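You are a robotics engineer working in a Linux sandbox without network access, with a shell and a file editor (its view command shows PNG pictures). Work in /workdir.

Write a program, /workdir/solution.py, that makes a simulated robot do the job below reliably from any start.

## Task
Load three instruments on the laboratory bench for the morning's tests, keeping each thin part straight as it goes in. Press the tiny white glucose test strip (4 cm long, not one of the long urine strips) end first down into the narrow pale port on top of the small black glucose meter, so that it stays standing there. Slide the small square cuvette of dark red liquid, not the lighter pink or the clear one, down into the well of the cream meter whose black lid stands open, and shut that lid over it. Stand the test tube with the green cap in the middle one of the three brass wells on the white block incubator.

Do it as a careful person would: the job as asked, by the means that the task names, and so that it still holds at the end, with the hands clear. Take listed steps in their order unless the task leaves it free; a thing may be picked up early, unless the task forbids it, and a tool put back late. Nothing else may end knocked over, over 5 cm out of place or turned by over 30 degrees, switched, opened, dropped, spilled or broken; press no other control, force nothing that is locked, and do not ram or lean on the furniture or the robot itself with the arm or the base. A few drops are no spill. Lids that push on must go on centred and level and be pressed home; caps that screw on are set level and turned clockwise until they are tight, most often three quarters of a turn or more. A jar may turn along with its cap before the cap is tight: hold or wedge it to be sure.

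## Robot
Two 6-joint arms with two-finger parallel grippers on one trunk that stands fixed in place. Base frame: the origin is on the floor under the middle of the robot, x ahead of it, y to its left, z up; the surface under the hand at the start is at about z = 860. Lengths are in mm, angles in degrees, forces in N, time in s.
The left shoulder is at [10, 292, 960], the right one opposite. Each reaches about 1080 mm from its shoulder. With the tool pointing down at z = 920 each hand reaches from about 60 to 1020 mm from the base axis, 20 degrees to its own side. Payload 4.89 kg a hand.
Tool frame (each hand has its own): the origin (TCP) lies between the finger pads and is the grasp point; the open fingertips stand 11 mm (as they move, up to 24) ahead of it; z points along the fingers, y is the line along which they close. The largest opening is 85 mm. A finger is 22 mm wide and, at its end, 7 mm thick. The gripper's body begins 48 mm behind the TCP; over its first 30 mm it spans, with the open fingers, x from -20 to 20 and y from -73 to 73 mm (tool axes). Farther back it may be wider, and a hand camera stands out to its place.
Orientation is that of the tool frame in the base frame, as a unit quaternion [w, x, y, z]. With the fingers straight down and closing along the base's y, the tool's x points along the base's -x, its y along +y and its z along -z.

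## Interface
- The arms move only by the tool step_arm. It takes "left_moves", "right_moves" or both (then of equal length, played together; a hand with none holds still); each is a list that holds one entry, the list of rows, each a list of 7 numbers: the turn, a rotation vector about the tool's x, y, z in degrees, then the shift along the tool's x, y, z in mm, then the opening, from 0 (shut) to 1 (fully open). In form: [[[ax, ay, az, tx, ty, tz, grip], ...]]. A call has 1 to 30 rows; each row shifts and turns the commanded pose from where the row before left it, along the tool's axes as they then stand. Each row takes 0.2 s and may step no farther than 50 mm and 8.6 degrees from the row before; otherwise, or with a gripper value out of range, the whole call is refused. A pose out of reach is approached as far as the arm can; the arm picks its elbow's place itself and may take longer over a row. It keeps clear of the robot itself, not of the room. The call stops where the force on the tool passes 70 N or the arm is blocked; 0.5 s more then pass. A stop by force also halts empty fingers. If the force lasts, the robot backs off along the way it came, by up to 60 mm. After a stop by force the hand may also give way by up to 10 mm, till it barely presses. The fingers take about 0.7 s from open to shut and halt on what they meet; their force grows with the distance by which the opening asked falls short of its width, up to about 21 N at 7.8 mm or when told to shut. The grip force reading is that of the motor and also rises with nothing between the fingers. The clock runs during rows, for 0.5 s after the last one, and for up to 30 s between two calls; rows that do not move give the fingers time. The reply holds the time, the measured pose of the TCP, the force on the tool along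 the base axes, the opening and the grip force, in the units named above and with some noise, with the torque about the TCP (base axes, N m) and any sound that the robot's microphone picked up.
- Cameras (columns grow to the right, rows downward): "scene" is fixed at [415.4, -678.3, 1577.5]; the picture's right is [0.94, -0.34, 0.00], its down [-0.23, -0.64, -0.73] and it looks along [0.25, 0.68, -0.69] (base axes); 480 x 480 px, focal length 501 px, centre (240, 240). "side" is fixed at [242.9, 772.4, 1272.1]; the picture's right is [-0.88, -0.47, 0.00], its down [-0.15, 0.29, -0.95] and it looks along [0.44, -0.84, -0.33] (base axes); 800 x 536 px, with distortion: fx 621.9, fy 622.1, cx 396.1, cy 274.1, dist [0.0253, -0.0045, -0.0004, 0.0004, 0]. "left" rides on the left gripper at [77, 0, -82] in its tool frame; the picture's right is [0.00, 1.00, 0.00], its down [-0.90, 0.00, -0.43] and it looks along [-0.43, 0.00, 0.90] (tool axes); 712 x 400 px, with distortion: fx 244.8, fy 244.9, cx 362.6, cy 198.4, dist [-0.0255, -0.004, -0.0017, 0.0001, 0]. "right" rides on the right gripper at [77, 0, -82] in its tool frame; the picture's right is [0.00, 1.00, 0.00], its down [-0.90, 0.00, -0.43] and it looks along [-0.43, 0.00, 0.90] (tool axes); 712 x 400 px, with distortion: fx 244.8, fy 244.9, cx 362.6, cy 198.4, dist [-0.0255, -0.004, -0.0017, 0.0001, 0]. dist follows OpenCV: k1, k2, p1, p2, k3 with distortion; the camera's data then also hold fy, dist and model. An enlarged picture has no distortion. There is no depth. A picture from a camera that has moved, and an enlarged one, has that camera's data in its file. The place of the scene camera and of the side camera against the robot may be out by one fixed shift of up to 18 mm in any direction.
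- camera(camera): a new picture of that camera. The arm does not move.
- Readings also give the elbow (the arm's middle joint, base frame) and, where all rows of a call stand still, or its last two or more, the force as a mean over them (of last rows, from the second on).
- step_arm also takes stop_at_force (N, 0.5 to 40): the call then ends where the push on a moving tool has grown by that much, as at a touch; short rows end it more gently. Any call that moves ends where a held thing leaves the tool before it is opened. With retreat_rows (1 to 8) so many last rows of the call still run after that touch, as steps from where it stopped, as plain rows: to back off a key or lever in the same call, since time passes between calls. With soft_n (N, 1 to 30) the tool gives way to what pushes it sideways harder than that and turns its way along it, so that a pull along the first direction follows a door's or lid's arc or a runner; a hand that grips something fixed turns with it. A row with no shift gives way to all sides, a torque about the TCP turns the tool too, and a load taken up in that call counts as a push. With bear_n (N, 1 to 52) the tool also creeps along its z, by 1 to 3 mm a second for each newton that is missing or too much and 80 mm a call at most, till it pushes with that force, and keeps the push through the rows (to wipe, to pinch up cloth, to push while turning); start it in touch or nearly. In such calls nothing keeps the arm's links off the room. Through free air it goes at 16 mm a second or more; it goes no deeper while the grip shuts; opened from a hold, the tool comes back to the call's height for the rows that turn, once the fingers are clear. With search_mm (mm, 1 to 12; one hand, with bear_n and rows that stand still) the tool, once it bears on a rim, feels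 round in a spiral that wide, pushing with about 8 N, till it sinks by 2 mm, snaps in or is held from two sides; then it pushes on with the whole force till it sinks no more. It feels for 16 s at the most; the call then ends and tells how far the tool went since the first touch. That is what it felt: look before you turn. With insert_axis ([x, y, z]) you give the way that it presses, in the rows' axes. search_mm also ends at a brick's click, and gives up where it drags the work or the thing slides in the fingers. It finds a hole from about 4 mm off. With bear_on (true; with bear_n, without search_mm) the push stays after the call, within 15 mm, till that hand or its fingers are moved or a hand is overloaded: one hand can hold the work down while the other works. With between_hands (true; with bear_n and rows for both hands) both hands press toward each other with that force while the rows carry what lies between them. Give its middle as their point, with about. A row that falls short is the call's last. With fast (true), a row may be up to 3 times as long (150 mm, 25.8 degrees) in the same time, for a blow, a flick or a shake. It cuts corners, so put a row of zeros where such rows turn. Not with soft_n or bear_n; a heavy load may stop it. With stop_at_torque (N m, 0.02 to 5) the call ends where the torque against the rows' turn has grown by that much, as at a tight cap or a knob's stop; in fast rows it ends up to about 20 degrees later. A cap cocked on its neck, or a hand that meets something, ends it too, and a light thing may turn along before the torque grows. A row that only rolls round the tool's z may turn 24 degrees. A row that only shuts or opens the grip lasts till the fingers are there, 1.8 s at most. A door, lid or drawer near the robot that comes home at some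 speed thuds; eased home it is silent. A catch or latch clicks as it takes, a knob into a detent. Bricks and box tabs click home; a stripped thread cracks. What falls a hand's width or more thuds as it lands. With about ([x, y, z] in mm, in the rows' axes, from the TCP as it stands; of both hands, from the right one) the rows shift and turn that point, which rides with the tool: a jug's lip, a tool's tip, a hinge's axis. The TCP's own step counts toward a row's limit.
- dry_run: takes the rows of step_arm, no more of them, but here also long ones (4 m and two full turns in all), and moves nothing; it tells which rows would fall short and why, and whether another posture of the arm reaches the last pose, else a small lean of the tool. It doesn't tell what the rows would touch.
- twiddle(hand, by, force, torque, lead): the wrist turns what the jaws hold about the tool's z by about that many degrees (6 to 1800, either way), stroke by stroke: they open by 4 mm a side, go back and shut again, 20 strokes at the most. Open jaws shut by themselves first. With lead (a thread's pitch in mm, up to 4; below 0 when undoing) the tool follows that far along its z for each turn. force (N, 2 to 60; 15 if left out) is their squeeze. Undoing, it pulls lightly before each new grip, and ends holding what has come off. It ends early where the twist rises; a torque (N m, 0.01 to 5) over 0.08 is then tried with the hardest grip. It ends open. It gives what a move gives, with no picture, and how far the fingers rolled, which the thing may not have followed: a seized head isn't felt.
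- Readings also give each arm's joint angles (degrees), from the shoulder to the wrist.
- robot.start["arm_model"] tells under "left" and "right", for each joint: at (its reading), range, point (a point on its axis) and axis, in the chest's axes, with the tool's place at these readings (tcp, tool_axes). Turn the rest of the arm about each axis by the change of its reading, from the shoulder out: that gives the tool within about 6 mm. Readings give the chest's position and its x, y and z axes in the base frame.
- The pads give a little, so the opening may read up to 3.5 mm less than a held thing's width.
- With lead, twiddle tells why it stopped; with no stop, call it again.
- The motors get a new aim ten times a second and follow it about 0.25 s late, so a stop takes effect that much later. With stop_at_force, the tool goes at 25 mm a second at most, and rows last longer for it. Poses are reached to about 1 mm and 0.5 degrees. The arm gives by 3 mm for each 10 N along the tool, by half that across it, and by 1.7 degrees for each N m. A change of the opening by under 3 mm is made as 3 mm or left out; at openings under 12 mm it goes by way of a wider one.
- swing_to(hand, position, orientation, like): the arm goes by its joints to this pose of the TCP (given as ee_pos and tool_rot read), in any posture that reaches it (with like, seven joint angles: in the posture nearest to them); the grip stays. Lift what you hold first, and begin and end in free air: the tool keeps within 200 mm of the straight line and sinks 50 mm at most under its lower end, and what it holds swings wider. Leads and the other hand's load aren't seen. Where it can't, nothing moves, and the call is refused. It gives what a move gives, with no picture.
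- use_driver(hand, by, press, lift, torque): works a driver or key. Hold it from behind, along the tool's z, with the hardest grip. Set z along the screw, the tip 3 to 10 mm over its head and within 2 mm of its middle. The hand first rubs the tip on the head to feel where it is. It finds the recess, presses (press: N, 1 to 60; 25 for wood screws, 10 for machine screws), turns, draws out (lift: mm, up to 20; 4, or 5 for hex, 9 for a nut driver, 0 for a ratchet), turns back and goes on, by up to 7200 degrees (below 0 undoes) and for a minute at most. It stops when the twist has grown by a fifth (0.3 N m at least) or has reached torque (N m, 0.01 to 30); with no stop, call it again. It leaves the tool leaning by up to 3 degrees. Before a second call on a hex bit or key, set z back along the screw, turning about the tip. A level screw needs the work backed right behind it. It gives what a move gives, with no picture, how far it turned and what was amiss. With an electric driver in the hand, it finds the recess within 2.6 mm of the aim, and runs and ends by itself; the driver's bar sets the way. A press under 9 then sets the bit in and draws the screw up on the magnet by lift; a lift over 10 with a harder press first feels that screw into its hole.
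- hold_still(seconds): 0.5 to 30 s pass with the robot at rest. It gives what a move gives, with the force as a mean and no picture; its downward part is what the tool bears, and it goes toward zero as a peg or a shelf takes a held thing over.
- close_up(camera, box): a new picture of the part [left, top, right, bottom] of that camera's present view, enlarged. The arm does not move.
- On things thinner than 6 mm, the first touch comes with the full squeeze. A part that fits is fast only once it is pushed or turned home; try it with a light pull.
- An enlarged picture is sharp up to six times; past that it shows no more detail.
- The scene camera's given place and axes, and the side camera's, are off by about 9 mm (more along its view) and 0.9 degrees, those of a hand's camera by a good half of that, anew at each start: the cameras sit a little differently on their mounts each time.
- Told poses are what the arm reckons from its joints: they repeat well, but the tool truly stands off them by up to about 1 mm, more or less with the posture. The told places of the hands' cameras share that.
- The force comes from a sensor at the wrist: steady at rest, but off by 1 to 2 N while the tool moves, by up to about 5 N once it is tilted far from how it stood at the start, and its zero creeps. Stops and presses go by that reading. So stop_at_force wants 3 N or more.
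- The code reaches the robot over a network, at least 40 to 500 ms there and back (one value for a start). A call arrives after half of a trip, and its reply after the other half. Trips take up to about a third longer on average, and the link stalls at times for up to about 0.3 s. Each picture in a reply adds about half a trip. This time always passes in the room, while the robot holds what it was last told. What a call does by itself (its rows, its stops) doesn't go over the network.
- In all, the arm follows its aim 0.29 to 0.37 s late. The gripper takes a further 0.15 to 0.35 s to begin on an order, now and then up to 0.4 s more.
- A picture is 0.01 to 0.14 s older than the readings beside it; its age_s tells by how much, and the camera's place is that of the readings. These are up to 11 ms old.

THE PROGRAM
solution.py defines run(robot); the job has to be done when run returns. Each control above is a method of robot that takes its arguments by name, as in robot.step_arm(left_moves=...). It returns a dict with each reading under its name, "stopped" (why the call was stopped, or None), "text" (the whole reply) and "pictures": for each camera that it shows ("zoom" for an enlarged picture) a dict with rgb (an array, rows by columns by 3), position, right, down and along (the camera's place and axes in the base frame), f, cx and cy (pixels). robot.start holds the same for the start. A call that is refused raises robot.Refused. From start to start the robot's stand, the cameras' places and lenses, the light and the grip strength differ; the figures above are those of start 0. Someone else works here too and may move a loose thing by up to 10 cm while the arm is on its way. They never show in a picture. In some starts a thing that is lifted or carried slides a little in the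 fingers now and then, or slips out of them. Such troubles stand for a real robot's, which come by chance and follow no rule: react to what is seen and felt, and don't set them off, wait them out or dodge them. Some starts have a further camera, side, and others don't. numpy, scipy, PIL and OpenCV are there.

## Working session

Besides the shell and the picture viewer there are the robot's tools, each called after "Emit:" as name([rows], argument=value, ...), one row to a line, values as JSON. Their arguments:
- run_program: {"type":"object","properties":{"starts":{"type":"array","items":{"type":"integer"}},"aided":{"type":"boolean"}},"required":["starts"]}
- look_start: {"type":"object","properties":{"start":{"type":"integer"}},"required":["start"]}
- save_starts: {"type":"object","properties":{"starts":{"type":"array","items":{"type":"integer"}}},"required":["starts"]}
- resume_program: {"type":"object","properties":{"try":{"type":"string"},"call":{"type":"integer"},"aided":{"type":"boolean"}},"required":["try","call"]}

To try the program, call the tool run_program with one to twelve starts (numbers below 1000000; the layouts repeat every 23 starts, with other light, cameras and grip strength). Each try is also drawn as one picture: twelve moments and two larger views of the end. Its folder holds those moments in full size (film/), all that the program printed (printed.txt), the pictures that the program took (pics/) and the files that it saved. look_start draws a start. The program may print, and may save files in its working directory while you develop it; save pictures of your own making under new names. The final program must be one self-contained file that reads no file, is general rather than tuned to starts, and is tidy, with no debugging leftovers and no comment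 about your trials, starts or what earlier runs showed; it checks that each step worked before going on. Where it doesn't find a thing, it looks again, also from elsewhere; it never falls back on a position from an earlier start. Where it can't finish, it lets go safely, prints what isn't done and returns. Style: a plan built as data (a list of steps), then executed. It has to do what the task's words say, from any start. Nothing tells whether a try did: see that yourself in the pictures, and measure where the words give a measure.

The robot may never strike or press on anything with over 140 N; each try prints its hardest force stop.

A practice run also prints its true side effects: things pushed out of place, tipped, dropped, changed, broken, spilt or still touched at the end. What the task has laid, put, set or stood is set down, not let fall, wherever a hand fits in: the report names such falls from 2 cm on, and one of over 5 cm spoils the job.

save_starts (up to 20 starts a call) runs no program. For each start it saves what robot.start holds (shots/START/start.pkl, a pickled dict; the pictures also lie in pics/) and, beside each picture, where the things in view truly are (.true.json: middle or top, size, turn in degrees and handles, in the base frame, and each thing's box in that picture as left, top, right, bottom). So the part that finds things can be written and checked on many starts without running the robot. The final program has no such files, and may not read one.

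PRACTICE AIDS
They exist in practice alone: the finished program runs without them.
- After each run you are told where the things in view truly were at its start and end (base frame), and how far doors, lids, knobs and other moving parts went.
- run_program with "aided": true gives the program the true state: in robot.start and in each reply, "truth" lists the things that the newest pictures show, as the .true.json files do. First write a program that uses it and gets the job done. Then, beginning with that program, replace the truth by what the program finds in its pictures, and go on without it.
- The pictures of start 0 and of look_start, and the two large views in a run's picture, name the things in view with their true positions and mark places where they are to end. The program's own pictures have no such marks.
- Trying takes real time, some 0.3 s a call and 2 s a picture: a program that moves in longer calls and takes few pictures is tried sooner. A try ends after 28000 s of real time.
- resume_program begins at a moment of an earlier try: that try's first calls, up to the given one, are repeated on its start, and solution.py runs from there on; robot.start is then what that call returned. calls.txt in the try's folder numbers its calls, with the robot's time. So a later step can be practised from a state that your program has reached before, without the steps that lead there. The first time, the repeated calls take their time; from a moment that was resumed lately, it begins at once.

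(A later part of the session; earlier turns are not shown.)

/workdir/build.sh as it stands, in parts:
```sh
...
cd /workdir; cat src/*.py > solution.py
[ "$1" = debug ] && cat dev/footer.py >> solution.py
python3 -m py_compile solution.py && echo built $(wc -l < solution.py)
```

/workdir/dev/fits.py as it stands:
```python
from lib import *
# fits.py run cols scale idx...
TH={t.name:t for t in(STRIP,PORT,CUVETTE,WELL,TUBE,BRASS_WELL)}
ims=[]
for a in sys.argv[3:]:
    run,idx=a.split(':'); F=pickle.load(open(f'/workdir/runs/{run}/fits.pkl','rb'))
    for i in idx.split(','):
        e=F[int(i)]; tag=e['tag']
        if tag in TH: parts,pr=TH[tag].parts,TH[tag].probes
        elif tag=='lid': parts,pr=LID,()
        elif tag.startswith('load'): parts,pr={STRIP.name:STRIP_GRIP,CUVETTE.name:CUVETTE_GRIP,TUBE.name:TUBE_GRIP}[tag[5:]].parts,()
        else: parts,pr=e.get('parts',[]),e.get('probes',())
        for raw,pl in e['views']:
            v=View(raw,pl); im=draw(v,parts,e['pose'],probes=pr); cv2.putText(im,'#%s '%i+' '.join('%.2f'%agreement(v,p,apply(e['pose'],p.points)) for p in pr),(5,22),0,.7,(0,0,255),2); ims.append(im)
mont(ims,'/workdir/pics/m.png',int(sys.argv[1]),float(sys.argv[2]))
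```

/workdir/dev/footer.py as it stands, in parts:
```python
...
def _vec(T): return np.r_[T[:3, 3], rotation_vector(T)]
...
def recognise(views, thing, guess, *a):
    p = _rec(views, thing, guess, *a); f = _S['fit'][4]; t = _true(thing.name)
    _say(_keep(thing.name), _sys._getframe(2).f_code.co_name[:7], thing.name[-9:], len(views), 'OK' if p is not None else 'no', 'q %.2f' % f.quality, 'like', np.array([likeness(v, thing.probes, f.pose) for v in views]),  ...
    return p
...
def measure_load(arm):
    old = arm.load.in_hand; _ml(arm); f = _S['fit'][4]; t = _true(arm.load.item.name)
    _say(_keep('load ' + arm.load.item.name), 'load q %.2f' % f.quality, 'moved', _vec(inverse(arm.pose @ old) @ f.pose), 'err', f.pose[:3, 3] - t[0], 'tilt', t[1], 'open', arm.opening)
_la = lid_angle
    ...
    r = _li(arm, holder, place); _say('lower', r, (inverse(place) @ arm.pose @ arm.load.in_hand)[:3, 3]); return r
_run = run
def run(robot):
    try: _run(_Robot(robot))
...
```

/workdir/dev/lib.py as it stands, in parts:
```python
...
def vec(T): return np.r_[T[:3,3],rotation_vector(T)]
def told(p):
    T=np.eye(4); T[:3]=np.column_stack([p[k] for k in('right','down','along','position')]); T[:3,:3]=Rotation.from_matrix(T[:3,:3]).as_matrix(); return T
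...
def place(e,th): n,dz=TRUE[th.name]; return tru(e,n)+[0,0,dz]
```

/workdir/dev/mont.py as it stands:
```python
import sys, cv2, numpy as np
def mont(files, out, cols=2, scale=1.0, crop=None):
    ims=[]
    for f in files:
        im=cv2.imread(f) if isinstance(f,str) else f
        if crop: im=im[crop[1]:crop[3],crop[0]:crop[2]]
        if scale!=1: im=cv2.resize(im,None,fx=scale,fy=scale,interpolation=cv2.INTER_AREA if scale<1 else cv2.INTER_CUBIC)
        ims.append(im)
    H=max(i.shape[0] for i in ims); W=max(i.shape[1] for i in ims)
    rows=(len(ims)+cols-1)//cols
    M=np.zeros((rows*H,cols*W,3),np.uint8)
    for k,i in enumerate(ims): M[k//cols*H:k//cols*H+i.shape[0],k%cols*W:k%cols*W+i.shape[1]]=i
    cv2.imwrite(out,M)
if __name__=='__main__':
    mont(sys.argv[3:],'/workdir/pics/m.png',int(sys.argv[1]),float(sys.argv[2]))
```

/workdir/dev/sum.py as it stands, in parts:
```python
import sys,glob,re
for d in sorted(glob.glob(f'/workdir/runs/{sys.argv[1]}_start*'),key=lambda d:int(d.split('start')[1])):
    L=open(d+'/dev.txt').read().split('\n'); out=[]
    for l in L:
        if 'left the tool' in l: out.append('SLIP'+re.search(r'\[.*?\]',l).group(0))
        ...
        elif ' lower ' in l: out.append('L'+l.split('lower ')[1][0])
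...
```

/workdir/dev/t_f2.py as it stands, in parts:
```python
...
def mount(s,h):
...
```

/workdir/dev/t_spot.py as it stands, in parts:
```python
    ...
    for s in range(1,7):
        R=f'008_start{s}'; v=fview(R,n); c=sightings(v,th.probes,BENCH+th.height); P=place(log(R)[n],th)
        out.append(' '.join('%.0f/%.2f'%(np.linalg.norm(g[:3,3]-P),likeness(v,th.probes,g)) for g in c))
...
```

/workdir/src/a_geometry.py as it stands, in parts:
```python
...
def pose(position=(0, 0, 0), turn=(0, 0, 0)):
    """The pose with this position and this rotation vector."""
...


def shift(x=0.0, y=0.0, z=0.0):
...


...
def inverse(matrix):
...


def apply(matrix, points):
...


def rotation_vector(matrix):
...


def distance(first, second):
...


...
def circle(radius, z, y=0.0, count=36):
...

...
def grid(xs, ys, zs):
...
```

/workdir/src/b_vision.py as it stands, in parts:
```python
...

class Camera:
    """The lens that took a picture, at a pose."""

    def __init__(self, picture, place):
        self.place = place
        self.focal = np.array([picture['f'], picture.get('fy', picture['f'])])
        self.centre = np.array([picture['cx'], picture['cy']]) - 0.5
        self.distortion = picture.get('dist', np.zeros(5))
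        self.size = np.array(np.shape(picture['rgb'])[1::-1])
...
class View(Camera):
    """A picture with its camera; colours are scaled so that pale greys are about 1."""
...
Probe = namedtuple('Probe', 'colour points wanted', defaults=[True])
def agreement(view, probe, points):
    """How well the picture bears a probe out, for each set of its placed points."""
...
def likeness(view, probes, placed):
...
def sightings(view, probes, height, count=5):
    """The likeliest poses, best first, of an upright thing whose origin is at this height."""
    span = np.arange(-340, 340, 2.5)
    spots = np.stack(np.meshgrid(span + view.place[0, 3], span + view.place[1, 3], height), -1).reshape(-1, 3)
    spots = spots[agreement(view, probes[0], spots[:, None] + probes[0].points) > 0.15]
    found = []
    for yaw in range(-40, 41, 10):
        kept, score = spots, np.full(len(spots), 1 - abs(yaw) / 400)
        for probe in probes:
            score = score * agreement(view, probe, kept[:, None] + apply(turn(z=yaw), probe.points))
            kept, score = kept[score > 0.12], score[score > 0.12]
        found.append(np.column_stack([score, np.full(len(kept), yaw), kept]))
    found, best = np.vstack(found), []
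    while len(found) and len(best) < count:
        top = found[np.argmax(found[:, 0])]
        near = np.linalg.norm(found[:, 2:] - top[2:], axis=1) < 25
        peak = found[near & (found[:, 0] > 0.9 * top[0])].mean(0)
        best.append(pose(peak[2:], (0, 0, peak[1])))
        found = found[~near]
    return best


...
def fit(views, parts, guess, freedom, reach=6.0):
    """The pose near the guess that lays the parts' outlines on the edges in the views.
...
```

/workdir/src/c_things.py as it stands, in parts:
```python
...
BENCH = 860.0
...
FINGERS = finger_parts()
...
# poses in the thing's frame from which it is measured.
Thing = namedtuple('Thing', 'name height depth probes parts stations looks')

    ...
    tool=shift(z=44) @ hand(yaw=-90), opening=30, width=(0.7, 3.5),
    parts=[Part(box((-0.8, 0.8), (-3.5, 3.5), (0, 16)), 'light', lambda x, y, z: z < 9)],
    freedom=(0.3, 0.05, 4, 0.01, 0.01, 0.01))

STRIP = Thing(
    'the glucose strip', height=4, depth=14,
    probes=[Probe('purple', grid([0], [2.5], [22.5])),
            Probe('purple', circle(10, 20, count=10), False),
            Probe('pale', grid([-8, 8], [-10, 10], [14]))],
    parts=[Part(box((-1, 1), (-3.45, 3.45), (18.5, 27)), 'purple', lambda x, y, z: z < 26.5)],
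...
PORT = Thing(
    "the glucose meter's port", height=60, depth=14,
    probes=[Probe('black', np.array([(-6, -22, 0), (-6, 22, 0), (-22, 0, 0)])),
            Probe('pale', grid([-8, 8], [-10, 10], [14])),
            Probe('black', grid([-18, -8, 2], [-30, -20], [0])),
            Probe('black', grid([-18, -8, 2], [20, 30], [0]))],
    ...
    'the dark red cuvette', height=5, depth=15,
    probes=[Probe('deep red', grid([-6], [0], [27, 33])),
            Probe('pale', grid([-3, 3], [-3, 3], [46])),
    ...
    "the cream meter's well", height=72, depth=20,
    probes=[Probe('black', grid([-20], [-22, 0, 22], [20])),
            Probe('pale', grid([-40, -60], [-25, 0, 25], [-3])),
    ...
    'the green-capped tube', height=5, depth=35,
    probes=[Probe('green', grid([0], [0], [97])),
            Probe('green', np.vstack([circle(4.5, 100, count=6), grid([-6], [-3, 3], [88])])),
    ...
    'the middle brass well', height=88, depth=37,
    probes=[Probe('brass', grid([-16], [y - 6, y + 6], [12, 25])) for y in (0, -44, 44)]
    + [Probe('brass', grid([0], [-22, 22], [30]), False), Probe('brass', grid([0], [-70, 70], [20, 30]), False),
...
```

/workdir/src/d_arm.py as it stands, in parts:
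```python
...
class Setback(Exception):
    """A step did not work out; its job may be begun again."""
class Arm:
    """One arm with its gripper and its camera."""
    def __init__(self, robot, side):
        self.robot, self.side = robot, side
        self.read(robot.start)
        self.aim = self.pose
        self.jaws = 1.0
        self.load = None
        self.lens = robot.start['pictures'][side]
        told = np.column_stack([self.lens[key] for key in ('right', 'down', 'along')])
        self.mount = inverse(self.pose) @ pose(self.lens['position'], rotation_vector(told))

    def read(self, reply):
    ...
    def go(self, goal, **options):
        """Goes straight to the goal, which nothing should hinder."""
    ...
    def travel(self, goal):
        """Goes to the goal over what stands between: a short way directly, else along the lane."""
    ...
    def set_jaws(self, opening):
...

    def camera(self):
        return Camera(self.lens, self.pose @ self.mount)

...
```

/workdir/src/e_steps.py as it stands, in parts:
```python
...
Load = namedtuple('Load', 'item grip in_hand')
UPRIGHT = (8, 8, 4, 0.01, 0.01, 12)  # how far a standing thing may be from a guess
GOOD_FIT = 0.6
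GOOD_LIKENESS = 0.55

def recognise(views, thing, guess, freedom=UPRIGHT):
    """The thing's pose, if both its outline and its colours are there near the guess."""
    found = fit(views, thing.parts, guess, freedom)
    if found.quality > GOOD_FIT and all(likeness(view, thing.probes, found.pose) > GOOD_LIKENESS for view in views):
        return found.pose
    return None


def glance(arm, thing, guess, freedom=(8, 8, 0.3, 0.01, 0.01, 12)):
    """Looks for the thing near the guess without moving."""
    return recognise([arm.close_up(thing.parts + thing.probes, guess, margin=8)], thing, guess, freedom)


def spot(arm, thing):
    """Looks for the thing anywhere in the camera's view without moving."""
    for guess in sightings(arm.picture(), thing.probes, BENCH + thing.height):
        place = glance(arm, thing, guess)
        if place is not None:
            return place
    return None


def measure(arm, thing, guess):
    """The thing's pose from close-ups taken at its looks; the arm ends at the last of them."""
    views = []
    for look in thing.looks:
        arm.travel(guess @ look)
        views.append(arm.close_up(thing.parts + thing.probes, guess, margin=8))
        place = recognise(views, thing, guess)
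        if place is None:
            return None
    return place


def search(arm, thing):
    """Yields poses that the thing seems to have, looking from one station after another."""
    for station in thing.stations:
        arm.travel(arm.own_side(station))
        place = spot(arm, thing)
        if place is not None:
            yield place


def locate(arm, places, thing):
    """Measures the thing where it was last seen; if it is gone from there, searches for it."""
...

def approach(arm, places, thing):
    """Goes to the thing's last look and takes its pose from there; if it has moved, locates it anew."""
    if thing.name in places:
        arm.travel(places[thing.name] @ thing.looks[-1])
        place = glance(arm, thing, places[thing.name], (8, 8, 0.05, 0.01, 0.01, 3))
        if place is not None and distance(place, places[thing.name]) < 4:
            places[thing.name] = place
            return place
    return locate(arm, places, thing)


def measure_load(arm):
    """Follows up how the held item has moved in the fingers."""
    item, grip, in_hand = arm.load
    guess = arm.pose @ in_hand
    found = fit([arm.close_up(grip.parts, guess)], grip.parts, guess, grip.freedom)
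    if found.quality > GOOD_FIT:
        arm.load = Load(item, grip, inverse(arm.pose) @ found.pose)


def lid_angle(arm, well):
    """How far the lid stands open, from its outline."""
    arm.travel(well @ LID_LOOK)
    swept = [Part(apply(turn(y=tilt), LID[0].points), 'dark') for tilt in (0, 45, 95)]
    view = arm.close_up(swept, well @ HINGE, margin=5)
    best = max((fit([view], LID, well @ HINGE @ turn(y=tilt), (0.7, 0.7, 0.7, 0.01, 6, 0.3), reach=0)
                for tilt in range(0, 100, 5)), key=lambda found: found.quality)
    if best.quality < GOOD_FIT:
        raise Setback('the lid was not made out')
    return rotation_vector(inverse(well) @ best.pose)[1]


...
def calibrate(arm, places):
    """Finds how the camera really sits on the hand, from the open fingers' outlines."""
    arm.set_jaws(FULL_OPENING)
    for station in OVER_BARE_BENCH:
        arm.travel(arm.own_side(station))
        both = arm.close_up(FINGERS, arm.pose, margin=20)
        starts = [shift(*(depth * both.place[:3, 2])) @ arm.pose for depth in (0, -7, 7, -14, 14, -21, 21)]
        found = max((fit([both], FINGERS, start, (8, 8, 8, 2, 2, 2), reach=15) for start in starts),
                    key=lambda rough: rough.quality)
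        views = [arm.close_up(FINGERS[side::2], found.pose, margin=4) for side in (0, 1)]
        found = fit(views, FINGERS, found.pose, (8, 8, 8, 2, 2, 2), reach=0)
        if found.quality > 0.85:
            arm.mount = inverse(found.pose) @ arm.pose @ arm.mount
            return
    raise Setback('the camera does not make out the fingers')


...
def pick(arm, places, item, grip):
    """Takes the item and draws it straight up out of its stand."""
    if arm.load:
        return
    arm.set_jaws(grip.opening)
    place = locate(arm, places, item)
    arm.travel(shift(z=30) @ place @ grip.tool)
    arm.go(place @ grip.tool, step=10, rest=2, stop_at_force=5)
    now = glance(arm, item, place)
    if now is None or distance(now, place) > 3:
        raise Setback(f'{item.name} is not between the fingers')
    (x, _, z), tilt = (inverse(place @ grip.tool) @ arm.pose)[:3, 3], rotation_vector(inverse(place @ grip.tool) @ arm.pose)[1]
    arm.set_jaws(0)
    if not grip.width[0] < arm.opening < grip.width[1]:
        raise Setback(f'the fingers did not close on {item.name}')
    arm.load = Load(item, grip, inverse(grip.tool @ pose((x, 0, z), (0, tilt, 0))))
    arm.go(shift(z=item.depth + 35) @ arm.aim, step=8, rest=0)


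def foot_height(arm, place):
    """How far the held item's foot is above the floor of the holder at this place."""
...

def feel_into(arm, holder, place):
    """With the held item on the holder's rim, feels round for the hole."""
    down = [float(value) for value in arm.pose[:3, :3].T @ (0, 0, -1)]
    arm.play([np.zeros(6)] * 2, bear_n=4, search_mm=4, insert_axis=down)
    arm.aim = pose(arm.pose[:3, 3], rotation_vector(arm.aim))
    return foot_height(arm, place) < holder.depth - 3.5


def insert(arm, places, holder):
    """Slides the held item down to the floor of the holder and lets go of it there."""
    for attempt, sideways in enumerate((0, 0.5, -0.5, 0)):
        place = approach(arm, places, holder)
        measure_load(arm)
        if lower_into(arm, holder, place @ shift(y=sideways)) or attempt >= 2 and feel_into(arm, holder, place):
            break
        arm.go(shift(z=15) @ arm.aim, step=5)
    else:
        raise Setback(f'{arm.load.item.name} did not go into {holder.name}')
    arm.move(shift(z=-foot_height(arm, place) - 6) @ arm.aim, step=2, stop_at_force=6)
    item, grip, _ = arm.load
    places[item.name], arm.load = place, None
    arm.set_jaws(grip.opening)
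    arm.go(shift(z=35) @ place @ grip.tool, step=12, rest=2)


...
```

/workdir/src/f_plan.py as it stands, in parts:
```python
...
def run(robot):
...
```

View /workdir/pics/m.png

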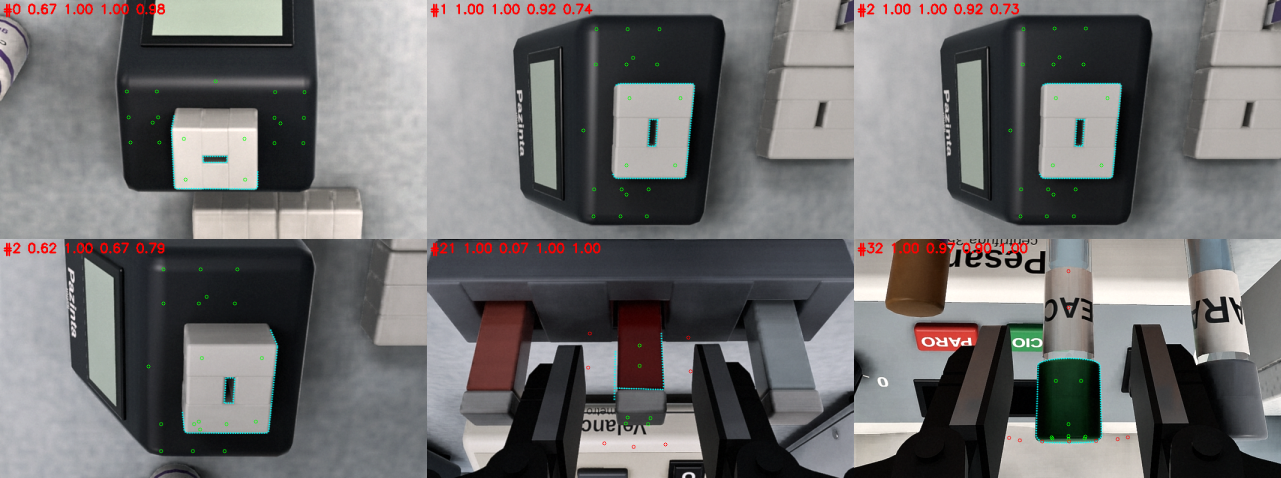

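```bash
cd /workdir; sed -n 2,9p runs/011_start3/dev.txt | cut -c1-130; echo; grep -A30 "#87 " runs/011_start2/dev.txt | cut -c1-150; tail -32 runs/011_start2/calls.txt | awk '{printf "%s:%s:%s ", $1,$2,substr($4,1,2)}'; python3 dev/fits.py 3 .6 011_start3:5,8 011_start2:96,95,97
```

```text
  22.4 #1 locate er's port 1 OK q 1.00 like [0.76] err [-0.6  -0.77 -0.32] yaw 0.1
  25.0 #2 locate er's port 2 OK q 1.00 like [0.82 0.64] err [-0.25 -0.75 -1.26] yaw -0.0
  33.0 #3 spot ose strip 1 OK q 1.00 like [1.] err [-0.38 -0.29 -0.  ] yaw 4.0
  39.2 #4 locate ose strip 1 OK q 1.00 like [1.] err [-0.22 -0.52 -1.08] yaw 0.9
  44.7 #5 locate ose strip 2 OK q 0.82 like [1. 1.] err [ 0.11 -0.49 -1.67] yaw 1.4
  49.6 #6 pick ose strip 1 OK q 1.00 like [0.85] err [-0.29 -1.37 -1.66] yaw -0.1
  57.9 #7 approac er's port 1 OK q 0.99 like [0.59] err [-0.24 -1.47 -1.26] yaw -0.2
  57.9 #8 load q 0.71 moved [-0.01 -0.    1.97 -0.    0.   -0.  ] err [-0.57 -0.14  0.7 ] tilt 0 open 1.7

 253.4 #87 spot rass well 1 OK q 0.96 like [1.] err [-0.01 -0.95 -0.33] yaw -0.5
 256.5 #88 locate rass well 1 OK q 0.98 like [1.] err [-0.31 -1.22  0.16] yaw -0.3
 260.1 #89 locate rass well 2 OK q 0.94 like [1. 1.] err [ 0.48 -0.85 -0.5 ] yaw -0.2
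 268.1 #90 spot pped tube 1 OK q 1.00 like [1.] err [ 0.38 -0.72  0.08] yaw 3.2
 271.1 #91 locate pped tube 1 OK q 1.00 like [1.] err [-0.77 -1.07  0.99] yaw 3.2
 273.8 #92 locate pped tube 2 OK q 1.00 like [1. 1.] err [ 0.04 -0.57 -0.21] yaw 4.2
 278.0 #93 locate pped tube 3 OK q 0.91 like [1.   1.   0.95] err [ 0.16 -0.55 -0.47] yaw 4.4
 283.2 #94 pick pped tube 1 OK q 0.77 like [0.93] err [-0.79 -0.6  -0.78] yaw 3.5
 297.0 #95 approac rass well 1 OK q 0.96 like [1.] err [ 0.74 -0.71 -0.48] yaw -0.3
 297.0 #96 load q 1.00 moved [ 0.08 -0.   -0.32  0.03 -0.4  -0.  ] err [ 0.18 -0.35 -0.59] tilt 0 open 15.6
 302.5 lower False [ 1.54 -0.36 34.39]
 305.9 #97 approac rass well 1 OK q 0.95 like [1.] err [ 0.11 -0.77 -0.48] yaw -0.3
 305.9 #98 load q 0.97 moved [ 0.06 -0.01  0.15  0.02 -0.34 -0.  ] err [ 0.04 -0.29 -1.24] tilt 0 open 15.6
 311.5 lower False [ 0.66 -0.07 34.19]
 314.9 #99 approac rass well 1 OK q 0.96 like [1.] err [ 0.4  -0.37 -0.47] yaw -0.4
 314.9 #100 load q 0.97 moved [ 0.04 -0.01  0.09  0.01 -0.25 -0.  ] err [ 0.08 -0.51 -0.85] tilt 0 open 15.6
 320.4 lower False [ 0.92  0.07 34.47]
 343.9    call 235 STOP stopped in row 4 (left hand): the force on the tool changed by as much as was asked; the commanded pose now li [847.3, 150.2, 
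 347.8 #101 confirm pped tube 1 OK q 1.00 like [0.99] err [ 1.4  -0.39 -0.6 ] yaw -0.2
211:283.2:st 212:283.6:cl 213:285.9:st 214:288.7:st 215:290.1:st 216:293.7:st 217:297.0:st 218:297.3:cl 219:298.0:cl 220:300.1:st 221:302.5:st 222:304.3:st 223:305.9:st 224:306.3:cl 225:306.9:cl 226:309.1:st 227:311.5:st 228:313.3:st 229:314.9:st 230:315.2:cl 231:315.9:cl 232:318.0:st 233:320.4:st 234:342.2:st 235:343.9:st 236:345.8:st 237:347.8:st 238:348.1:cl 239:350.6:st 240:353.4:st 241:354.8:st 242:356.4:st 
```

View /workdir/pics/m.png

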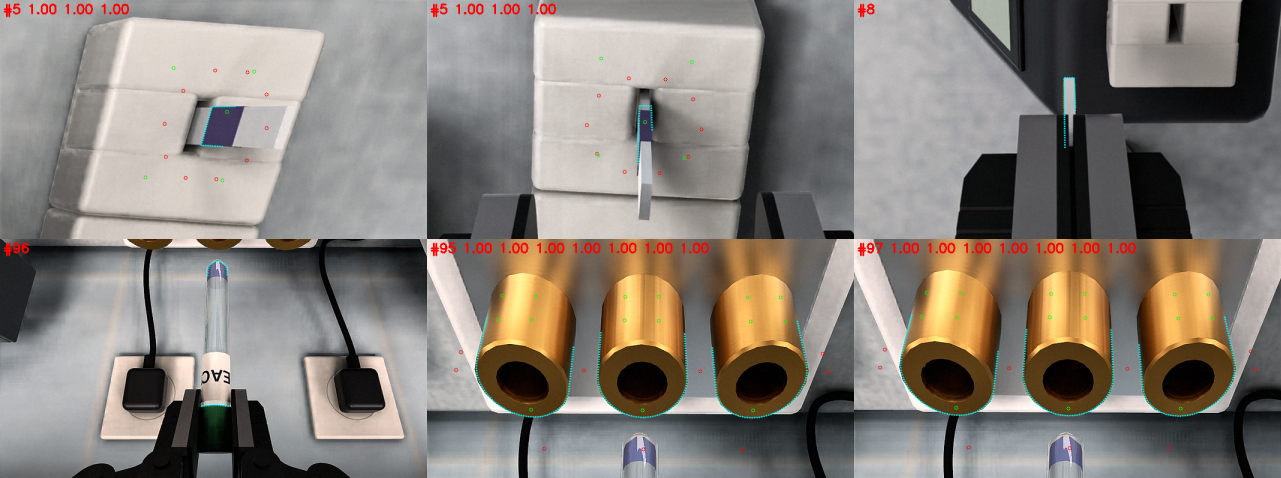

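```bash
cd /workdir; cat > dev/t_rep.py <<'EOF'
from lib import *
TH={t.name:t for t in(STRIP,PORT)}
for run in('011_start3','011_start9','011_start2'):
    F=pickle.load(open(f'runs/{run}/fits.pkl','rb')); rel=[]
    for i in (2,5,6,7,9,11):
        e=F[i]
        if e['tag'] not in TH: continue
        th=TH[e['tag']]; P=pose(place(e,th))
        for raw,pl in e['views']: rel.append(vec(inverse(told(raw))@pl))
    M=pose(*np.median(rel,0).reshape(2,3)); print(run,'sd told vs reading',np.std(rel,0))
    for i in (2,5,6,7,9,11):
        e=F[i]
        if e['tag'] not in TH: continue
        th=TH[e['tag']]; P=pose(place(e,th))
        for raw,pl in e['views']:
            a=fit([View(raw,pl)],th.parts,P,(5,5,.001,.01,.01,1)); b=fit([View(raw,told(raw)@M)],th.parts,P,(5,5,.001,.01,.01,1))
            print('  ',i,th.name[-5:],'cam',pl[:3,3]-P[:3,3],'reading',(a.pose-P)[:2,3],'told',(b.pose-P)[:2,3],'%.2f'%a.quality,raw.get('age_s'))
EOF
python3 dev/t_rep.py
```

```text
011_start3 sd told vs reading [0.16 0.28 0.18 0.03 0.03 0.04]
   2  port cam [-21.42   2.34 166.36] reading [-0.66 -0.77] told [-0.4  -0.66] 1.00 0.022
   2  port cam [-20.13  80.17 156.74] reading [-0.34  0.1 ] told [-0.23 -0.52] 1.00 0.038
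   5 strip cam [-101.64   -5.16  195.36] reading [-0.83 -0.54] told [-0.92 -0.62] 1.00 0.03
   5 strip cam [ -6.94  78.84 150.96] reading [ 0.04 -0.43] told [-0.05 -0.06] 0.93 0.046
   6 strip cam [ -2.91  79.1  119.05] reading [-0.34 -0.12] told [-0.34 -0.1 ] 1.00 0.047
   7  port cam [-22.04  78.33 155.56] reading [-0.48 -0.65] told [-0.42 -0.29] 0.99 0.021
   9  port cam [-20.64  77.65 155.76] reading [-0.33 -0.82] told [-0.35 -0.42] 0.99 0.026
   11  port cam [-20.97  77.74 155.76] reading [-0.51 -0.33] told [-0.32 -0.54] 1.00 0.034
011_start9 sd told vs reading [0.17 0.12 0.19 0.03 0.03 0.05]
   2  port cam [-23.82   8.66 171.33] reading [-0.24 -0.18] told [-0.37 -0.21] 1.00 0.026
   2  port cam [-23.52  85.86 162.23] reading [-0.33 -0.33] told [-0.07 -0.35] 1.00 0.035
   5 strip cam [-103.51    5.59  200.72] reading [-0.29 -0.37] told [-0.45 -0.31] 1.00 0.018
   5 strip cam [ -6.51  85.69 156.42] reading [-0.07 -0.24] told [-0.11 -0.24] 0.92 0.017
   6 strip cam [ -2.39  86.22 125.22] reading [-0.33  0.09] told [-0.25 -0.06] 1.00 0.015
   7  port cam [-23.11  85.99 161.83] reading [-0.29 -0.36] told [-0.31 -0.54] 0.99 0.03
   9  port cam [-23.31   8.49 170.83] reading [-0.54 -0.57] told [-0.46 -0.37] 1.00 0.029
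   9  port cam [-23.31  85.59 161.83] reading [-0.49 -0.47] told [-0.31 -0.54] 1.00 0.028
   11  port cam [-23.47   9.11 169.65] reading [-0.56 -0.49] told [-0.29 -0.27] 1.00 0.018
011_start2 sd told vs reading [0.21 0.19 0.22 0.05 0.05 0.03]
   2  port cam [-22.68  -1.7  170.26] reading [-0.35 -0.24] told [-0.4  -0.64] 1.00 0.041
   2  port cam [-22.48  75.23 160.85] reading [-0.3   0.07] told [-0.24 -0.05] 1.00 0.022
   5 strip cam [-103.28   -1.37  199.65] reading [-0.9  -0.27] told [-1.18 -0.6 ] 1.00 0.022
   5 strip cam [ -2.76  75.75 154.25] reading [-0.3  0.4] told [-0.4   0.09] 1.00 0.027
   6 strip cam [ -2.69  75.45 123.04] reading [-0.19  0.64] told [-0.56  0.25] 1.00 0.038
   7  port cam [-23.19  75.25 159.64] reading [-0.45 -0.09] told [-0.32 -0.  ] 0.99 0.037
   9  port cam [-22.69  -2.05 169.24] reading [-0.33 -0.64] told [-0.34 -0.6 ] 1.00 0.044
   9  port cam [-22.88  74.83 160.55] reading [-0.54 -0.04] told [-0.44  0.07] 1.00 0.028
   11  port cam [-22.05  -1.55 169.75] reading [-0.3  -0.52] told [-0.51 -0.4 ] 1.00 0.048
```

```bash
cd /workdir; cat > dev/ed.py <<'EOF'
def sub(f,a,b,n=1):
    f='/workdir/'+f; s=open(f).read(); assert a in s,(f,a); open(f,'w').write(s.replace(a,b) if n==0 else s.replace(a,b,n))
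def between(f,a,b,new):
    f='/workdir/'+f; s=open(f).read(); i=s.index(a); j=s.index(b,i) if b else len(s); open(f,'w').write(s[:i]+new+s[j:])
EOF
python3 - <<'EOF'
import sys; sys.path.insert(0,'dev')
from ed import *
sub('src/b_vision.py','''class Camera:''','''def told_pose(picture):
    """Where the robot reckons the camera was for this picture."""
    axes = np.column_stack([picture[key] for key in ('right', 'down', 'along')])
    return pose(picture['position'], rotation_vector(axes))


class Camera:''')
sub('src/d_arm.py','''        told = np.column_stack([self.lens[key] for key in ('right', 'down', 'along')])
        self.mount = inverse(self.pose) @ pose(self.lens['position'], rotation_vector(told))
''','''        self.told_mount = self.mount = inverse(self.pose) @ told_pose(self.lens)
''')
between('src/d_arm.py','    def camera(self):',None,'''    def view(self, picture):
        """The view of a picture just taken, which also tells the tool's pose at rest."""
        self.pose = told_pose(picture) @ inverse(self.told_mount)
        return View(picture, self.pose @ self.mount)

    def picture(self):
        return self.view(self.robot.camera(camera=self.side)['pictures'][self.side])

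    def close_up(self, parts, placed, margin=8.0):
        """An enlarged picture of where these parts or probes would be at this pose."""
        points = apply(placed, np.vstack([part.points for part in parts]))
        frame = Camera(self.lens, self.pose @ self.mount).frame(points, margin)
        return self.view(self.robot.close_up(camera=self.side, box=frame)['pictures']['zoom'])

    def hand_close_up(self, parts, placed, margin=8.0):
        """The same for what rides with the hand, with poses in the tool frame."""
        view = self.close_up(parts, self.pose @ placed, margin)
        view.place = self.mount
        return view
''')
between('src/e_steps.py',"        both = arm.close_up(FINGERS","    raise Setback('the camera",'''        both = arm.hand_close_up(FINGERS, pose(), margin=20)
        starts = [shift(*(depth * arm.mount[:3, 2])) for depth in (0, -7, 7, -14, 14, -21, 21)]
        found = max((fit([both], FINGERS, start, (8, 8, 8, 2, 2, 2), reach=15) for start in starts),
                    key=lambda rough: rough.quality)
        views = [arm.hand_close_up(FINGERS[side::2], found.pose, margin=4) for side in (0, 1)]
        found = fit(views, FINGERS, found.pose, (8, 8, 8, 2, 2, 2), reach=0)
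        if found.quality > 0.85:
            arm.mount = inverse(found.pose) @ arm.mount
            return
''')
between('src/e_steps.py','def recognise','def search','''def recognise(views, thing, guess, freedom=UPRIGHT):
    """The thing's pose, if both its outline and its own colour are there near the guess."""
    found = fit(views, thing.parts, guess, freedom)
    if found.quality > GOOD_FIT and all(likeness(view, thing.core, found.pose) > GOOD_LIKENESS for view in views):
        return found.pose
    return None


def glance(arm, thing, guess, freedom):
    """Looks for the thing near the guess without moving."""
    return recognise([arm.close_up(thing.parts + thing.core, guess)], thing, guess, freedom)


def spot(arm, thing):
    """Looks for the thing anywhere in the camera's view without moving."""
    probes = thing.core + thing.surroundings
    for guess in sightings(arm.picture(), probes, BENCH + thing.height):
        view = arm.close_up(thing.parts + probes, guess)
        place = recognise([view], thing, guess, (8, 8, 0.3, 0.01, 0.01, 8))
        if place is not None and likeness(view, probes, place) > GOOD_LIKENESS:
            return place
    return None


def measure(arm, thing, guess):
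    """The thing's pose from close-ups taken at its looks; the arm ends at the last of them."""
    views = []
    for look in thing.looks:
        arm.travel(guess @ look)
        views.append(arm.close_up(thing.parts + thing.core, guess))
        place = recognise(views, thing, guess)
        if place is None:
            return None
    return place


''')
between('src/e_steps.py','def approach','def lid_angle','''def approach(arm, places, thing):
    """Goes to the thing's last look and checks its pose from there; if it has moved, locates it anew."""
    if thing.name in places:
        known = places[thing.name]
        arm.travel(known @ thing.looks[-1])
        now = glance(arm, thing, known, (8, 8, 0.001, 0.001, 0.001, 3))
        if now is not None and distance(now, known) < 1.5:
            places[thing.name] = shift(*(now - known)[:3, 3] / 2) @ known
            return places[thing.name]
    return locate(arm, places, thing)


def measure_load(arm):
    """Follows up how the held item has moved in the fingers."""
    item, grip, in_hand = arm.load
    found = fit([arm.hand_close_up(grip.parts, in_hand)], grip.parts, in_hand, grip.freedom)
    if found.quality > GOOD_FIT:
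        arm.load = Load(item, grip, found.pose)


''')
between('src/e_steps.py',"    now = glance(arm, item, place)\n","    arm.set_jaws(0)",'''    if likeness(arm.close_up(item.parts, place), item.core, place) < GOOD_LIKENESS:
        raise Setback(f'{item.name} is not between the fingers')
    error = inverse(place @ grip.tool) @ arm.pose
    held_at = grip.tool @ pose(error[:3, 3] * (1, 0, 1), rotation_vector(error) * (0, 1, 0))
''')
sub('src/e_steps.py',"inverse(grip.tool @ pose((x, 0, z), (0, tilt, 0)))","inverse(held_at)")
sub('src/e_steps.py','''def feel_into(''','''def learn_from_touch(arm, holder, place):
    """The camera gives only the line of sight to the item's foot; resting on the rim tells where on it."""
    item, grip, in_hand = arm.load
    sight = in_hand[:3, 3] - arm.mount[:3, 3]
    too_high = foot_height(arm, place) - holder.depth
    if abs(too_high) < 6:
        arm.load = Load(item, grip, shift(*(sight * too_high / -(arm.pose[2, :3] @ sight))) @ in_hand)


def feel_into(''')
sub('src/e_steps.py','''            break
        arm.go(shift(z=15)''','''            break
        learn_from_touch(arm, holder, place)
        arm.go(shift(z=15)''')
sub('src/e_steps.py',"enumerate((0, 0.5, -0.5, 0))","enumerate((0, 0, 0, 0))")
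f='src/c_things.py'
sub(f,"'name height depth probes parts stations looks'","'name height depth core surroundings parts stations looks'")
sub(f,'''    probes=[Probe('purple', grid([0], [2.5], [22.5])),
            Probe('purple', circle(10, 20, count=10), False),
            Probe('pale', grid([-8, 8], [-10, 10], [14]))],''','''    core=[Probe('purple', grid([0], [2.5], [22.5]))],
    surroundings=[Probe('purple', circle(10, 20, count=10), False), Probe('pale', grid([-8, 8], [-10, 10], [14]))],''')
between(f,"    probes=[Probe('black', np.array([(-6","    parts=",'''    core=[Probe('pale', grid([-8, 8], [-8, 8], [14]))],
    surroundings=[Probe('black', grid([-18, -8, 2], [-32, -26], [0])),
                  Probe('black', grid([-18, -8, 2], [26, 32], [0])),
                  Probe('black', grid([-17], [-18, 0, 18], [0]))],
''')
between(f,"    probes=[Probe('deep red'","    parts=",'''    core=[Probe('deep red', grid([-6], [0], [27, 33]))],
    surroundings=[Probe('pale', grid([-3, 3], [-3, 3], [46])),
                  Probe('deep red', grid([-6], [-14, 14], [24, 34]), False),
                  Probe('deep red', grid([10], [-8, 0, 8], [50]), False)],
''')
between(f,"    probes=[Probe('black', grid([-20]","    parts=",'''    core=[Probe('black', grid([-20], [-22, 0, 22], [20]))],
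    surroundings=[Probe('pale', grid([-40, -60], [-25, 0, 25], [-3])),
                  Probe('pale', grid([-25, -10], [-52], [-3])),
                  Probe('pale', grid([-25, -10], [52], [-3])),
                  Probe('black', grid([-29], [-24, 24], [4, 14])),
                  Probe('black', grid([0, 20], [-23, 23], [20]))],
''')
between(f,"    probes=[Probe('green'","    parts=",'''    core=[Probe('green', grid([-3], [-3, 3], [90, 96]))],
    surroundings=[Probe('green', circle(4.5, 100, count=6)),
                  Probe('green', circle(14, 100, count=12)[[9, 10, 11, 0, 1, 2, 3]], False),
                  Probe('green', grid([-6], [0], [60, 70]), False)],
''')
between(f,"    probes=[Probe('brass'","    parts=",'''    core=[Probe('brass', grid([-16], [y - 6, y + 6], [12, 25])) for y in (0, -44, 44)],
    surroundings=[Probe('brass', grid([12], [-44, 0, 44], [37])),
                  Probe('brass', grid([0], [-22, 22], [30]), False),
                  Probe('brass', grid([0], [-70, 70], [20, 30]), False),
                  Probe('brass', grid([34], [-44, 0, 44], [37]), False)],
''')
sub(f,"lambda x, y, z: z < 9)],\n    freedom=(0.3, 0.05, 4, 0.01, 0.01, 0.01))","lambda x, y, z: (z < 9) & (y > 3.4))],\n    freedom=(0.3, 0.05, 4, 0.01, 0.01, 0.01))")
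sub('src/b_vision.py',"    spots = spots[agreement(view, probes[0], spots[:, None] + probes[0].points) > 0.15]\n","    spots = spots[agreement(view, probes[0], spots[:, None] + probes[0].points) > 0.15]\n")
sub('dev/footer.py',"likeness(v, thing.probes, f.pose)","likeness(v, thing.core, f.pose)")
sub('dev/footer.py',"_vec(inverse(arm.pose @ old) @ f.pose), 'err', f.pose[:3, 3] - t[0]","_vec(inverse(old) @ f.pose), 'err', (arm.pose @ f.pose)[:3, 3] - t[0]")
sub('dev/footer.py',"_run = run\n",'''_play = Arm.play; _TR = open('trace.txt', 'w')
def _p(s, rows, **o):
    aim = s.aim
    try: return _play(s, rows, **o)
    finally: print('%6.1f' % _S['clock'], s.robot.n, _sys._getframe(2).f_code.co_name, len(rows), 'aim', aim[:3, 3], 'off', s.pose[:3, 3] - aim[:3, 3], _vec(inverse(aim) @ s.pose)[3:], 'F', _S['F'], 'open', s.opening, o, file=_TR, flush=True)
Arm.play = _p
_run = run
''')
sub('dev/footer.py',"                snd =","                _S['F'] = rep[h + '_ft_force']\n                snd =")
sub('dev/fits.py',"TH[tag].probes","TH[tag].core+TH[tag].surroundings")
EOF
cat > dev/t_m0.py <<'EOF'
from lib import *
V=[]
for s in range(40):
    st=pickle.load(open(f'shots/{s}/start.pkl','rb'))
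    class R: start=st
    V+=[vec(Arm(R,h).mount) for h in('left','right')]
print(np.mean(V,0),np.std(V,0))
EOF
python3 dev/t_m0.py; sed -i 's/th.probes/th.core+th.surroundings/g' dev/t_spot.py; python3 dev/t_spot.py | grep "port sv_r0\|tube\|cuvette sv_r1"; ./build.sh debug
```

```text
[ 77.28  -0.34 -82.08 -19.98 -19.99  88.37] [0.45 0.18 0.17 0.06 0.08 0.06]
ter's port sv_r0 2/1.00 223/0.68 231/0.67 216/0.47 344/0.50 | 1/0.91 239/0.70 166/0.57 308/0.50 217/0.50 | 1/0.99 171/0.50 226/0.75 240/0.50 155/0.50 | 2/0.98 217/0.50 223/0.70 272/0.49 232/0.50 | 2/0.90 171/0.68 232/0.50 264/0.48 201/0.50 | 1/0.93 184/0.75 208/0.50 273/0.50 224/0.72 0.5s
ed cuvette sv_r1 3/1.00 | 3/1.00 | 2/1.00 42/0.47 | 3/1.00 40/0.20 | 2/1.00 | 2/1.00 41/0.27 0.0s
apped tube sv_l0 1/1.00 65/0.51 | 2/1.00 70/0.64 | 2/1.00 61/0.59 | 0/1.00 66/0.58 | 1/1.00 70/0.53 | 3/1.00 61/0.53 0.1s
built 934
```

Emit:
run_program(starts=[2], aided=true)

```text
start 2: the program ran to its end; ended at 296 s after 168 calls; force stops 0; side effects: none; picture: runs/012_start2/film.png
truly, at the start (base frame, mm): glucose strip middle [640.0, -380.0, 884.0], turned -90.0 degrees; glucose meter strip port top [560.0, -420.0, 920.0], turned -90.0 degrees; sample cuvette middle [560.0, -60.0, 888.0], turned -90.0 degrees; haemoglobin meter cuvette well top [855.0, -80.0, 932.0], turned -90.0 degrees; haemoglobin meter lid middle [936.0, -80.0, 977.0], turned to 95.0 degrees (shut 0.0, open 95.0); reagent tube middle [550.0, 450.0, 915.0], turned -90.0 degrees; block incubator middle well top [855.0, 150.0, 948.0], turned -90.0 degrees; sponge middle [550.0, -230.0, 876.0]; control cuvette middle [560.0, -100.0, 888.0], turned -90.0 degrees; strip canister middle [840.0, -165.0, 1382.0], turned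 -88.0 degrees; cuvette stand middle [560.0, -60.0, 870.0], turned -90.0 degrees; strip canister middle [839.0, -96.0, 1382.0], turned -79.0 degrees; haemoglobin meter read key middle [719.0, -125.0, 902.0], slid to -0.0 (shut 0.0, open 2.0); blank cuvette middle [560.0, -20.0, 888.0], turned -90.0 degrees; glucose meter middle [545.0, -420.0, 897.0], turned -90.0 degrees; label printer print key middle [750.0, -350.0, 937.0], slid to -0.0 (shut 0.0, open 2.0)
truly, at the end (base frame, mm): glucose strip middle [560.0, -420.0, 940.0], turned -90.0 degrees; glucose meter strip port top [560.0, -420.0, 920.0], turned -90.0 degrees; sample cuvette middle [856.0, -80.0, 955.0], turned -90.0 degrees; haemoglobin meter cuvette well top [855.0, -80.0, 932.0], turned -90.0 degrees; haemoglobin meter lid middle [850.0, -80.0, 966.0], turned to -0.0 degrees (shut 0.0, open 95.0); reagent tube middle [853.0, 150.0, 998.0], turned -96.0 degrees; block incubator middle well top [855.0, 150.0, 948.0], turned -90.0 degrees; blood tube middle [530.0, 280.0, 915.0], turned -90.0 degrees; blood tube middle [530.0, 200.0, 915.0], turned -90.0 degrees; blood tube middle [570.0, 240.0, 915.0], turned -90.0 degrees; sample rack middle [550.0, 220.0, 885.0], turned -90.0 degrees; blood tube middle [570.0, 160.0, 915.0], turned -90.0 degrees; sponge middle [550.0, -230.0, 876.0]; spore test vial middle [550.0, 410.0, 899.0], turned -90.0 degrees; glucose meter middle [545.0, -420.0, 897.0], turned -90.0 degrees; work rack middle [550.0, 430.0, 880.0], turned -90.0 degrees
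truly, parts that move: haemoglobin meter lid turns from 0 (shut) to 95 (open) degrees: 95 at the start, -0 to 95 on the way, -0 at the end; haemoglobin meter read key slides from 0 (shut) to 2 (open) mm: -0 at the start, -0 to -0 on the way, -0 at the end; label printer print key slides from 0 (shut) to 2 (open) mm: -0 at the start, -0 to -0 on the way, -0 at the end; label printer power switch turns from 0 (shut) to 24 (open) degrees: -0 at the start, -0 to -0 on the way, -0 at the end; urine strip reader power switch turns from 0 (shut) to 24 (open) degrees: -0 at the start, -0 to -0 on the way, -0 at the end; urine strip reader start key slides from 0 (shut) to 2 (open) mm: -0 at the start, -0 to -0 on the way, -0 at the end; haemoglobin meter zero key slides from 0 (shut) to 2 (open) mm: -0 at the start, -0 to -0 on the way, -0 at the end; haemoglobin meter power switch turns from 0 (shut) to 24 (open) degrees: -0 at the start, -0 to -0 on the way, -0 at the end
Setback: the left arm was held up on its way.
All three instruments are loaded and the lid is shut.
```

```bash
cd /workdir
python3 dev/sum.py 012; grep "lower\|load\|confirm\| lid" runs/012_start2/dev.txt | cut -c1-140; tail -20 runs/012_start2/trace.txt | head -17| cut -c1-190
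```

```text
012_start2 ld(0.94,1.1) LF ld(1.00,-0.0) LT ld(0.96,-0.5) LT lid94.0 lid-0.3 ld(0.97,0.1) LF ld(0.93,-0.7) LF ld(0.66,-1.1) LF
  57.6 #7 load q 0.94 moved [ 0.05 -0.    1.05  0.    0.   -0.  ] err [-0.76  0.64 -0.16] tilt 0 open 1.6
  63.2 lower False [-0.08  1.13 14.74]
  66.6 #9 load q 1.00 moved [ 0.02  0.   -0.01  0.   -0.   -0.  ] err [-0.06 -0.43 -0.69] tilt 0 open 1.6
  72.4 lower True [ 0.61 -0.09  8.39]
  78.9 #10 confirm ose strip 1 OK q 1.00 like [1.] err [-0.6  -0.27 -1.99] yaw -0.3
 125.0 #19 load q 0.96 moved [-0.1   0.15 -0.48  0.07 -0.12 -0.  ] err [-0.06  0.09 -0.17] tilt 1 open 12.8
 130.3 lower True [ 0.11  0.5  14.48]
 137.4 #20 confirm d cuvette 1 OK q 1.00 like [1.] err [-1.63  0.11  0.79] yaw -0.2
 145.5 #22 lid 94.05594775292403
 183.1 #23 lid -0.35644005224731423
 236.5 #32 load q 0.97 moved [ 0.06 -0.08  0.07  0.04 -0.36 -0.  ] err [ 0.27 -0.36 -1.25] tilt 0 open 15.6
 242.1 lower False [ 0.55  0.65 35.73]
 245.5 #34 load q 0.93 moved [ 0.1  -0.01 -0.69 -0.02 -0.53 -0.  ] err [-0.78 -0.46 -0.49] tilt 0 open 15.6
 251.1 lower False [ 0.86 -0.05 35.57]
 254.6 #36 load q 0.66 moved [ 0.01  0.   -1.13 -0.04 -0.09  0.  ] err [-3.12  0.15 -0.29] tilt 0 open 15.6
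 260.1 lower False [-0.19  1.21 35.97]
 287.6 #37 confirm pped tube 1 OK q 0.98 like [1.] err [ 0.2  -0.34 -0.79] yaw 0.2
 234.1 142 go 8 aim [ 650.    149.55 1105.66] off [0.2  0.45 2.14] [ 0.15 -0.35  0.02] F [-0.9, -0.3, -0.9] open 15.6 {}
 236.5 143 go 7 aim [ 848.29  149.55 1105.66] off [0.21 1.15 3.14] [ 0.15 -0.35  0.02] F [-0.7, -0.9, -0.6] open 15.6 {}
 239.7 146 go 3 aim [ 848.67  149.63 1090.  ] off [-0.07  1.17  3.8 ] [ 0.19 -0.25 -0.1 ] F [-0.6, -0.9, -0.7] open 15.6 {'stop_at_force': 4}
 242.1 147 lower_into 7 aim [ 848.67  149.63 1077.  ] off [0.13 0.87 3.7 ] [ 0.04 -0.25 -0.17] F [-0.9, -0.7, -0.6] open 15.6 {'stop_at_force': 3.5}
 243.9 148 go 4 aim [ 848.67  149.63 1092.  ] off [-0.07  0.97  3.6 ] [ 0.04 -0.25 -0.17] F [-0.5, -1.1, -0.9] open 15.6 {}
 245.5 149 go 3 aim [ 848.2   149.48 1105.66] off [0.2  1.12 3.34] [ 0.   -0.35 -0.04] F [-0.6, -0.7, -1.3] open 15.6 {}
 248.7 152 go 3 aim [ 850.77  149.52 1089.46] off [0.13 0.58 3.84] [ 0.16 -0.31 -0.22] F [-0.4, -0.6, -0.2] open 15.6 {'stop_at_force': 4}
 251.1 153 lower_into 7 aim [ 850.77  149.52 1076.46] off [0.33 0.38 3.54] [ 0.16 -0.31 -0.22] F [-0.4, -1.2, -0.5] open 15.6 {'stop_at_force': 3.5}
 252.9 154 go 4 aim [ 850.77  149.52 1091.46] off [-0.07  0.98  3.64] [ 0.16 -0.31 -0.22] F [-0.4, -0.9, -1.1] open 15.6 {}
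 254.6 155 go 3 aim [ 848.17  149.45 1105.66] off [-0.27  0.65  3.34] [ 0.   -0.5  -0.04] F [-0.4, -1.0, -1.2] open 15.6 {}
 257.7 158 go 3 aim [ 852.28  149.44 1089.15] off [-0.88  0.96  3.55] [-0.05 -0.29  0.09] F [-0.4, -0.5, -0.6] open 15.6 {'stop_at_force': 4}
 260.1 159 lower_into 7 aim [ 852.28  149.44 1076.15] off [-0.68  1.06  3.95] [-0.05 -0.29  0.09] F [-0.8, -1.0, -0.2] open 15.6 {'stop_at_force': 3.5}
 282.1 160 insert 2 aim [ 852.28  149.44 1076.15] off [ -5.68   0.46 -32.15] [ 0.04 -1.13 -0.68] F [0.1, -2.6, 2.3] open 15.6 {'bear_n': 4, 'search_mm': 4, 'insert_axis': [0.6348313763251215
 283.7 161 insert 4 aim [ 846.6   149.9  1038.08] off [-0.5   0.2   5.82] [ 0.04 -1.38 -0.67] F [-0.4, -1.2, -0.1] open 15.6 {'stop_at_force': 6}
 285.6 162 insert 2 aim [ 846.1  150.1 1043.9] off [0. 0. 0.] [ 0.04 -1.38 -0.67] F [-0.4, -1.1, -1.2] open 32.0 {}
 287.6 163 go 5 aim [ 848.08  149.51 1078.66] off [-0.98 -0.01 -0.46] [ 0.09 -1.37 -0.81] F [-0.8, -0.9, -0.9] open 32.0 {}
 290.2 165 go 5 aim [ 650.    149.51 1078.66] off [-0.5  -1.61 -5.16] [ 0.13 -1.48 -0.7 ] F [-0.4, -0.7, -0.8] open 32.0 {}
```

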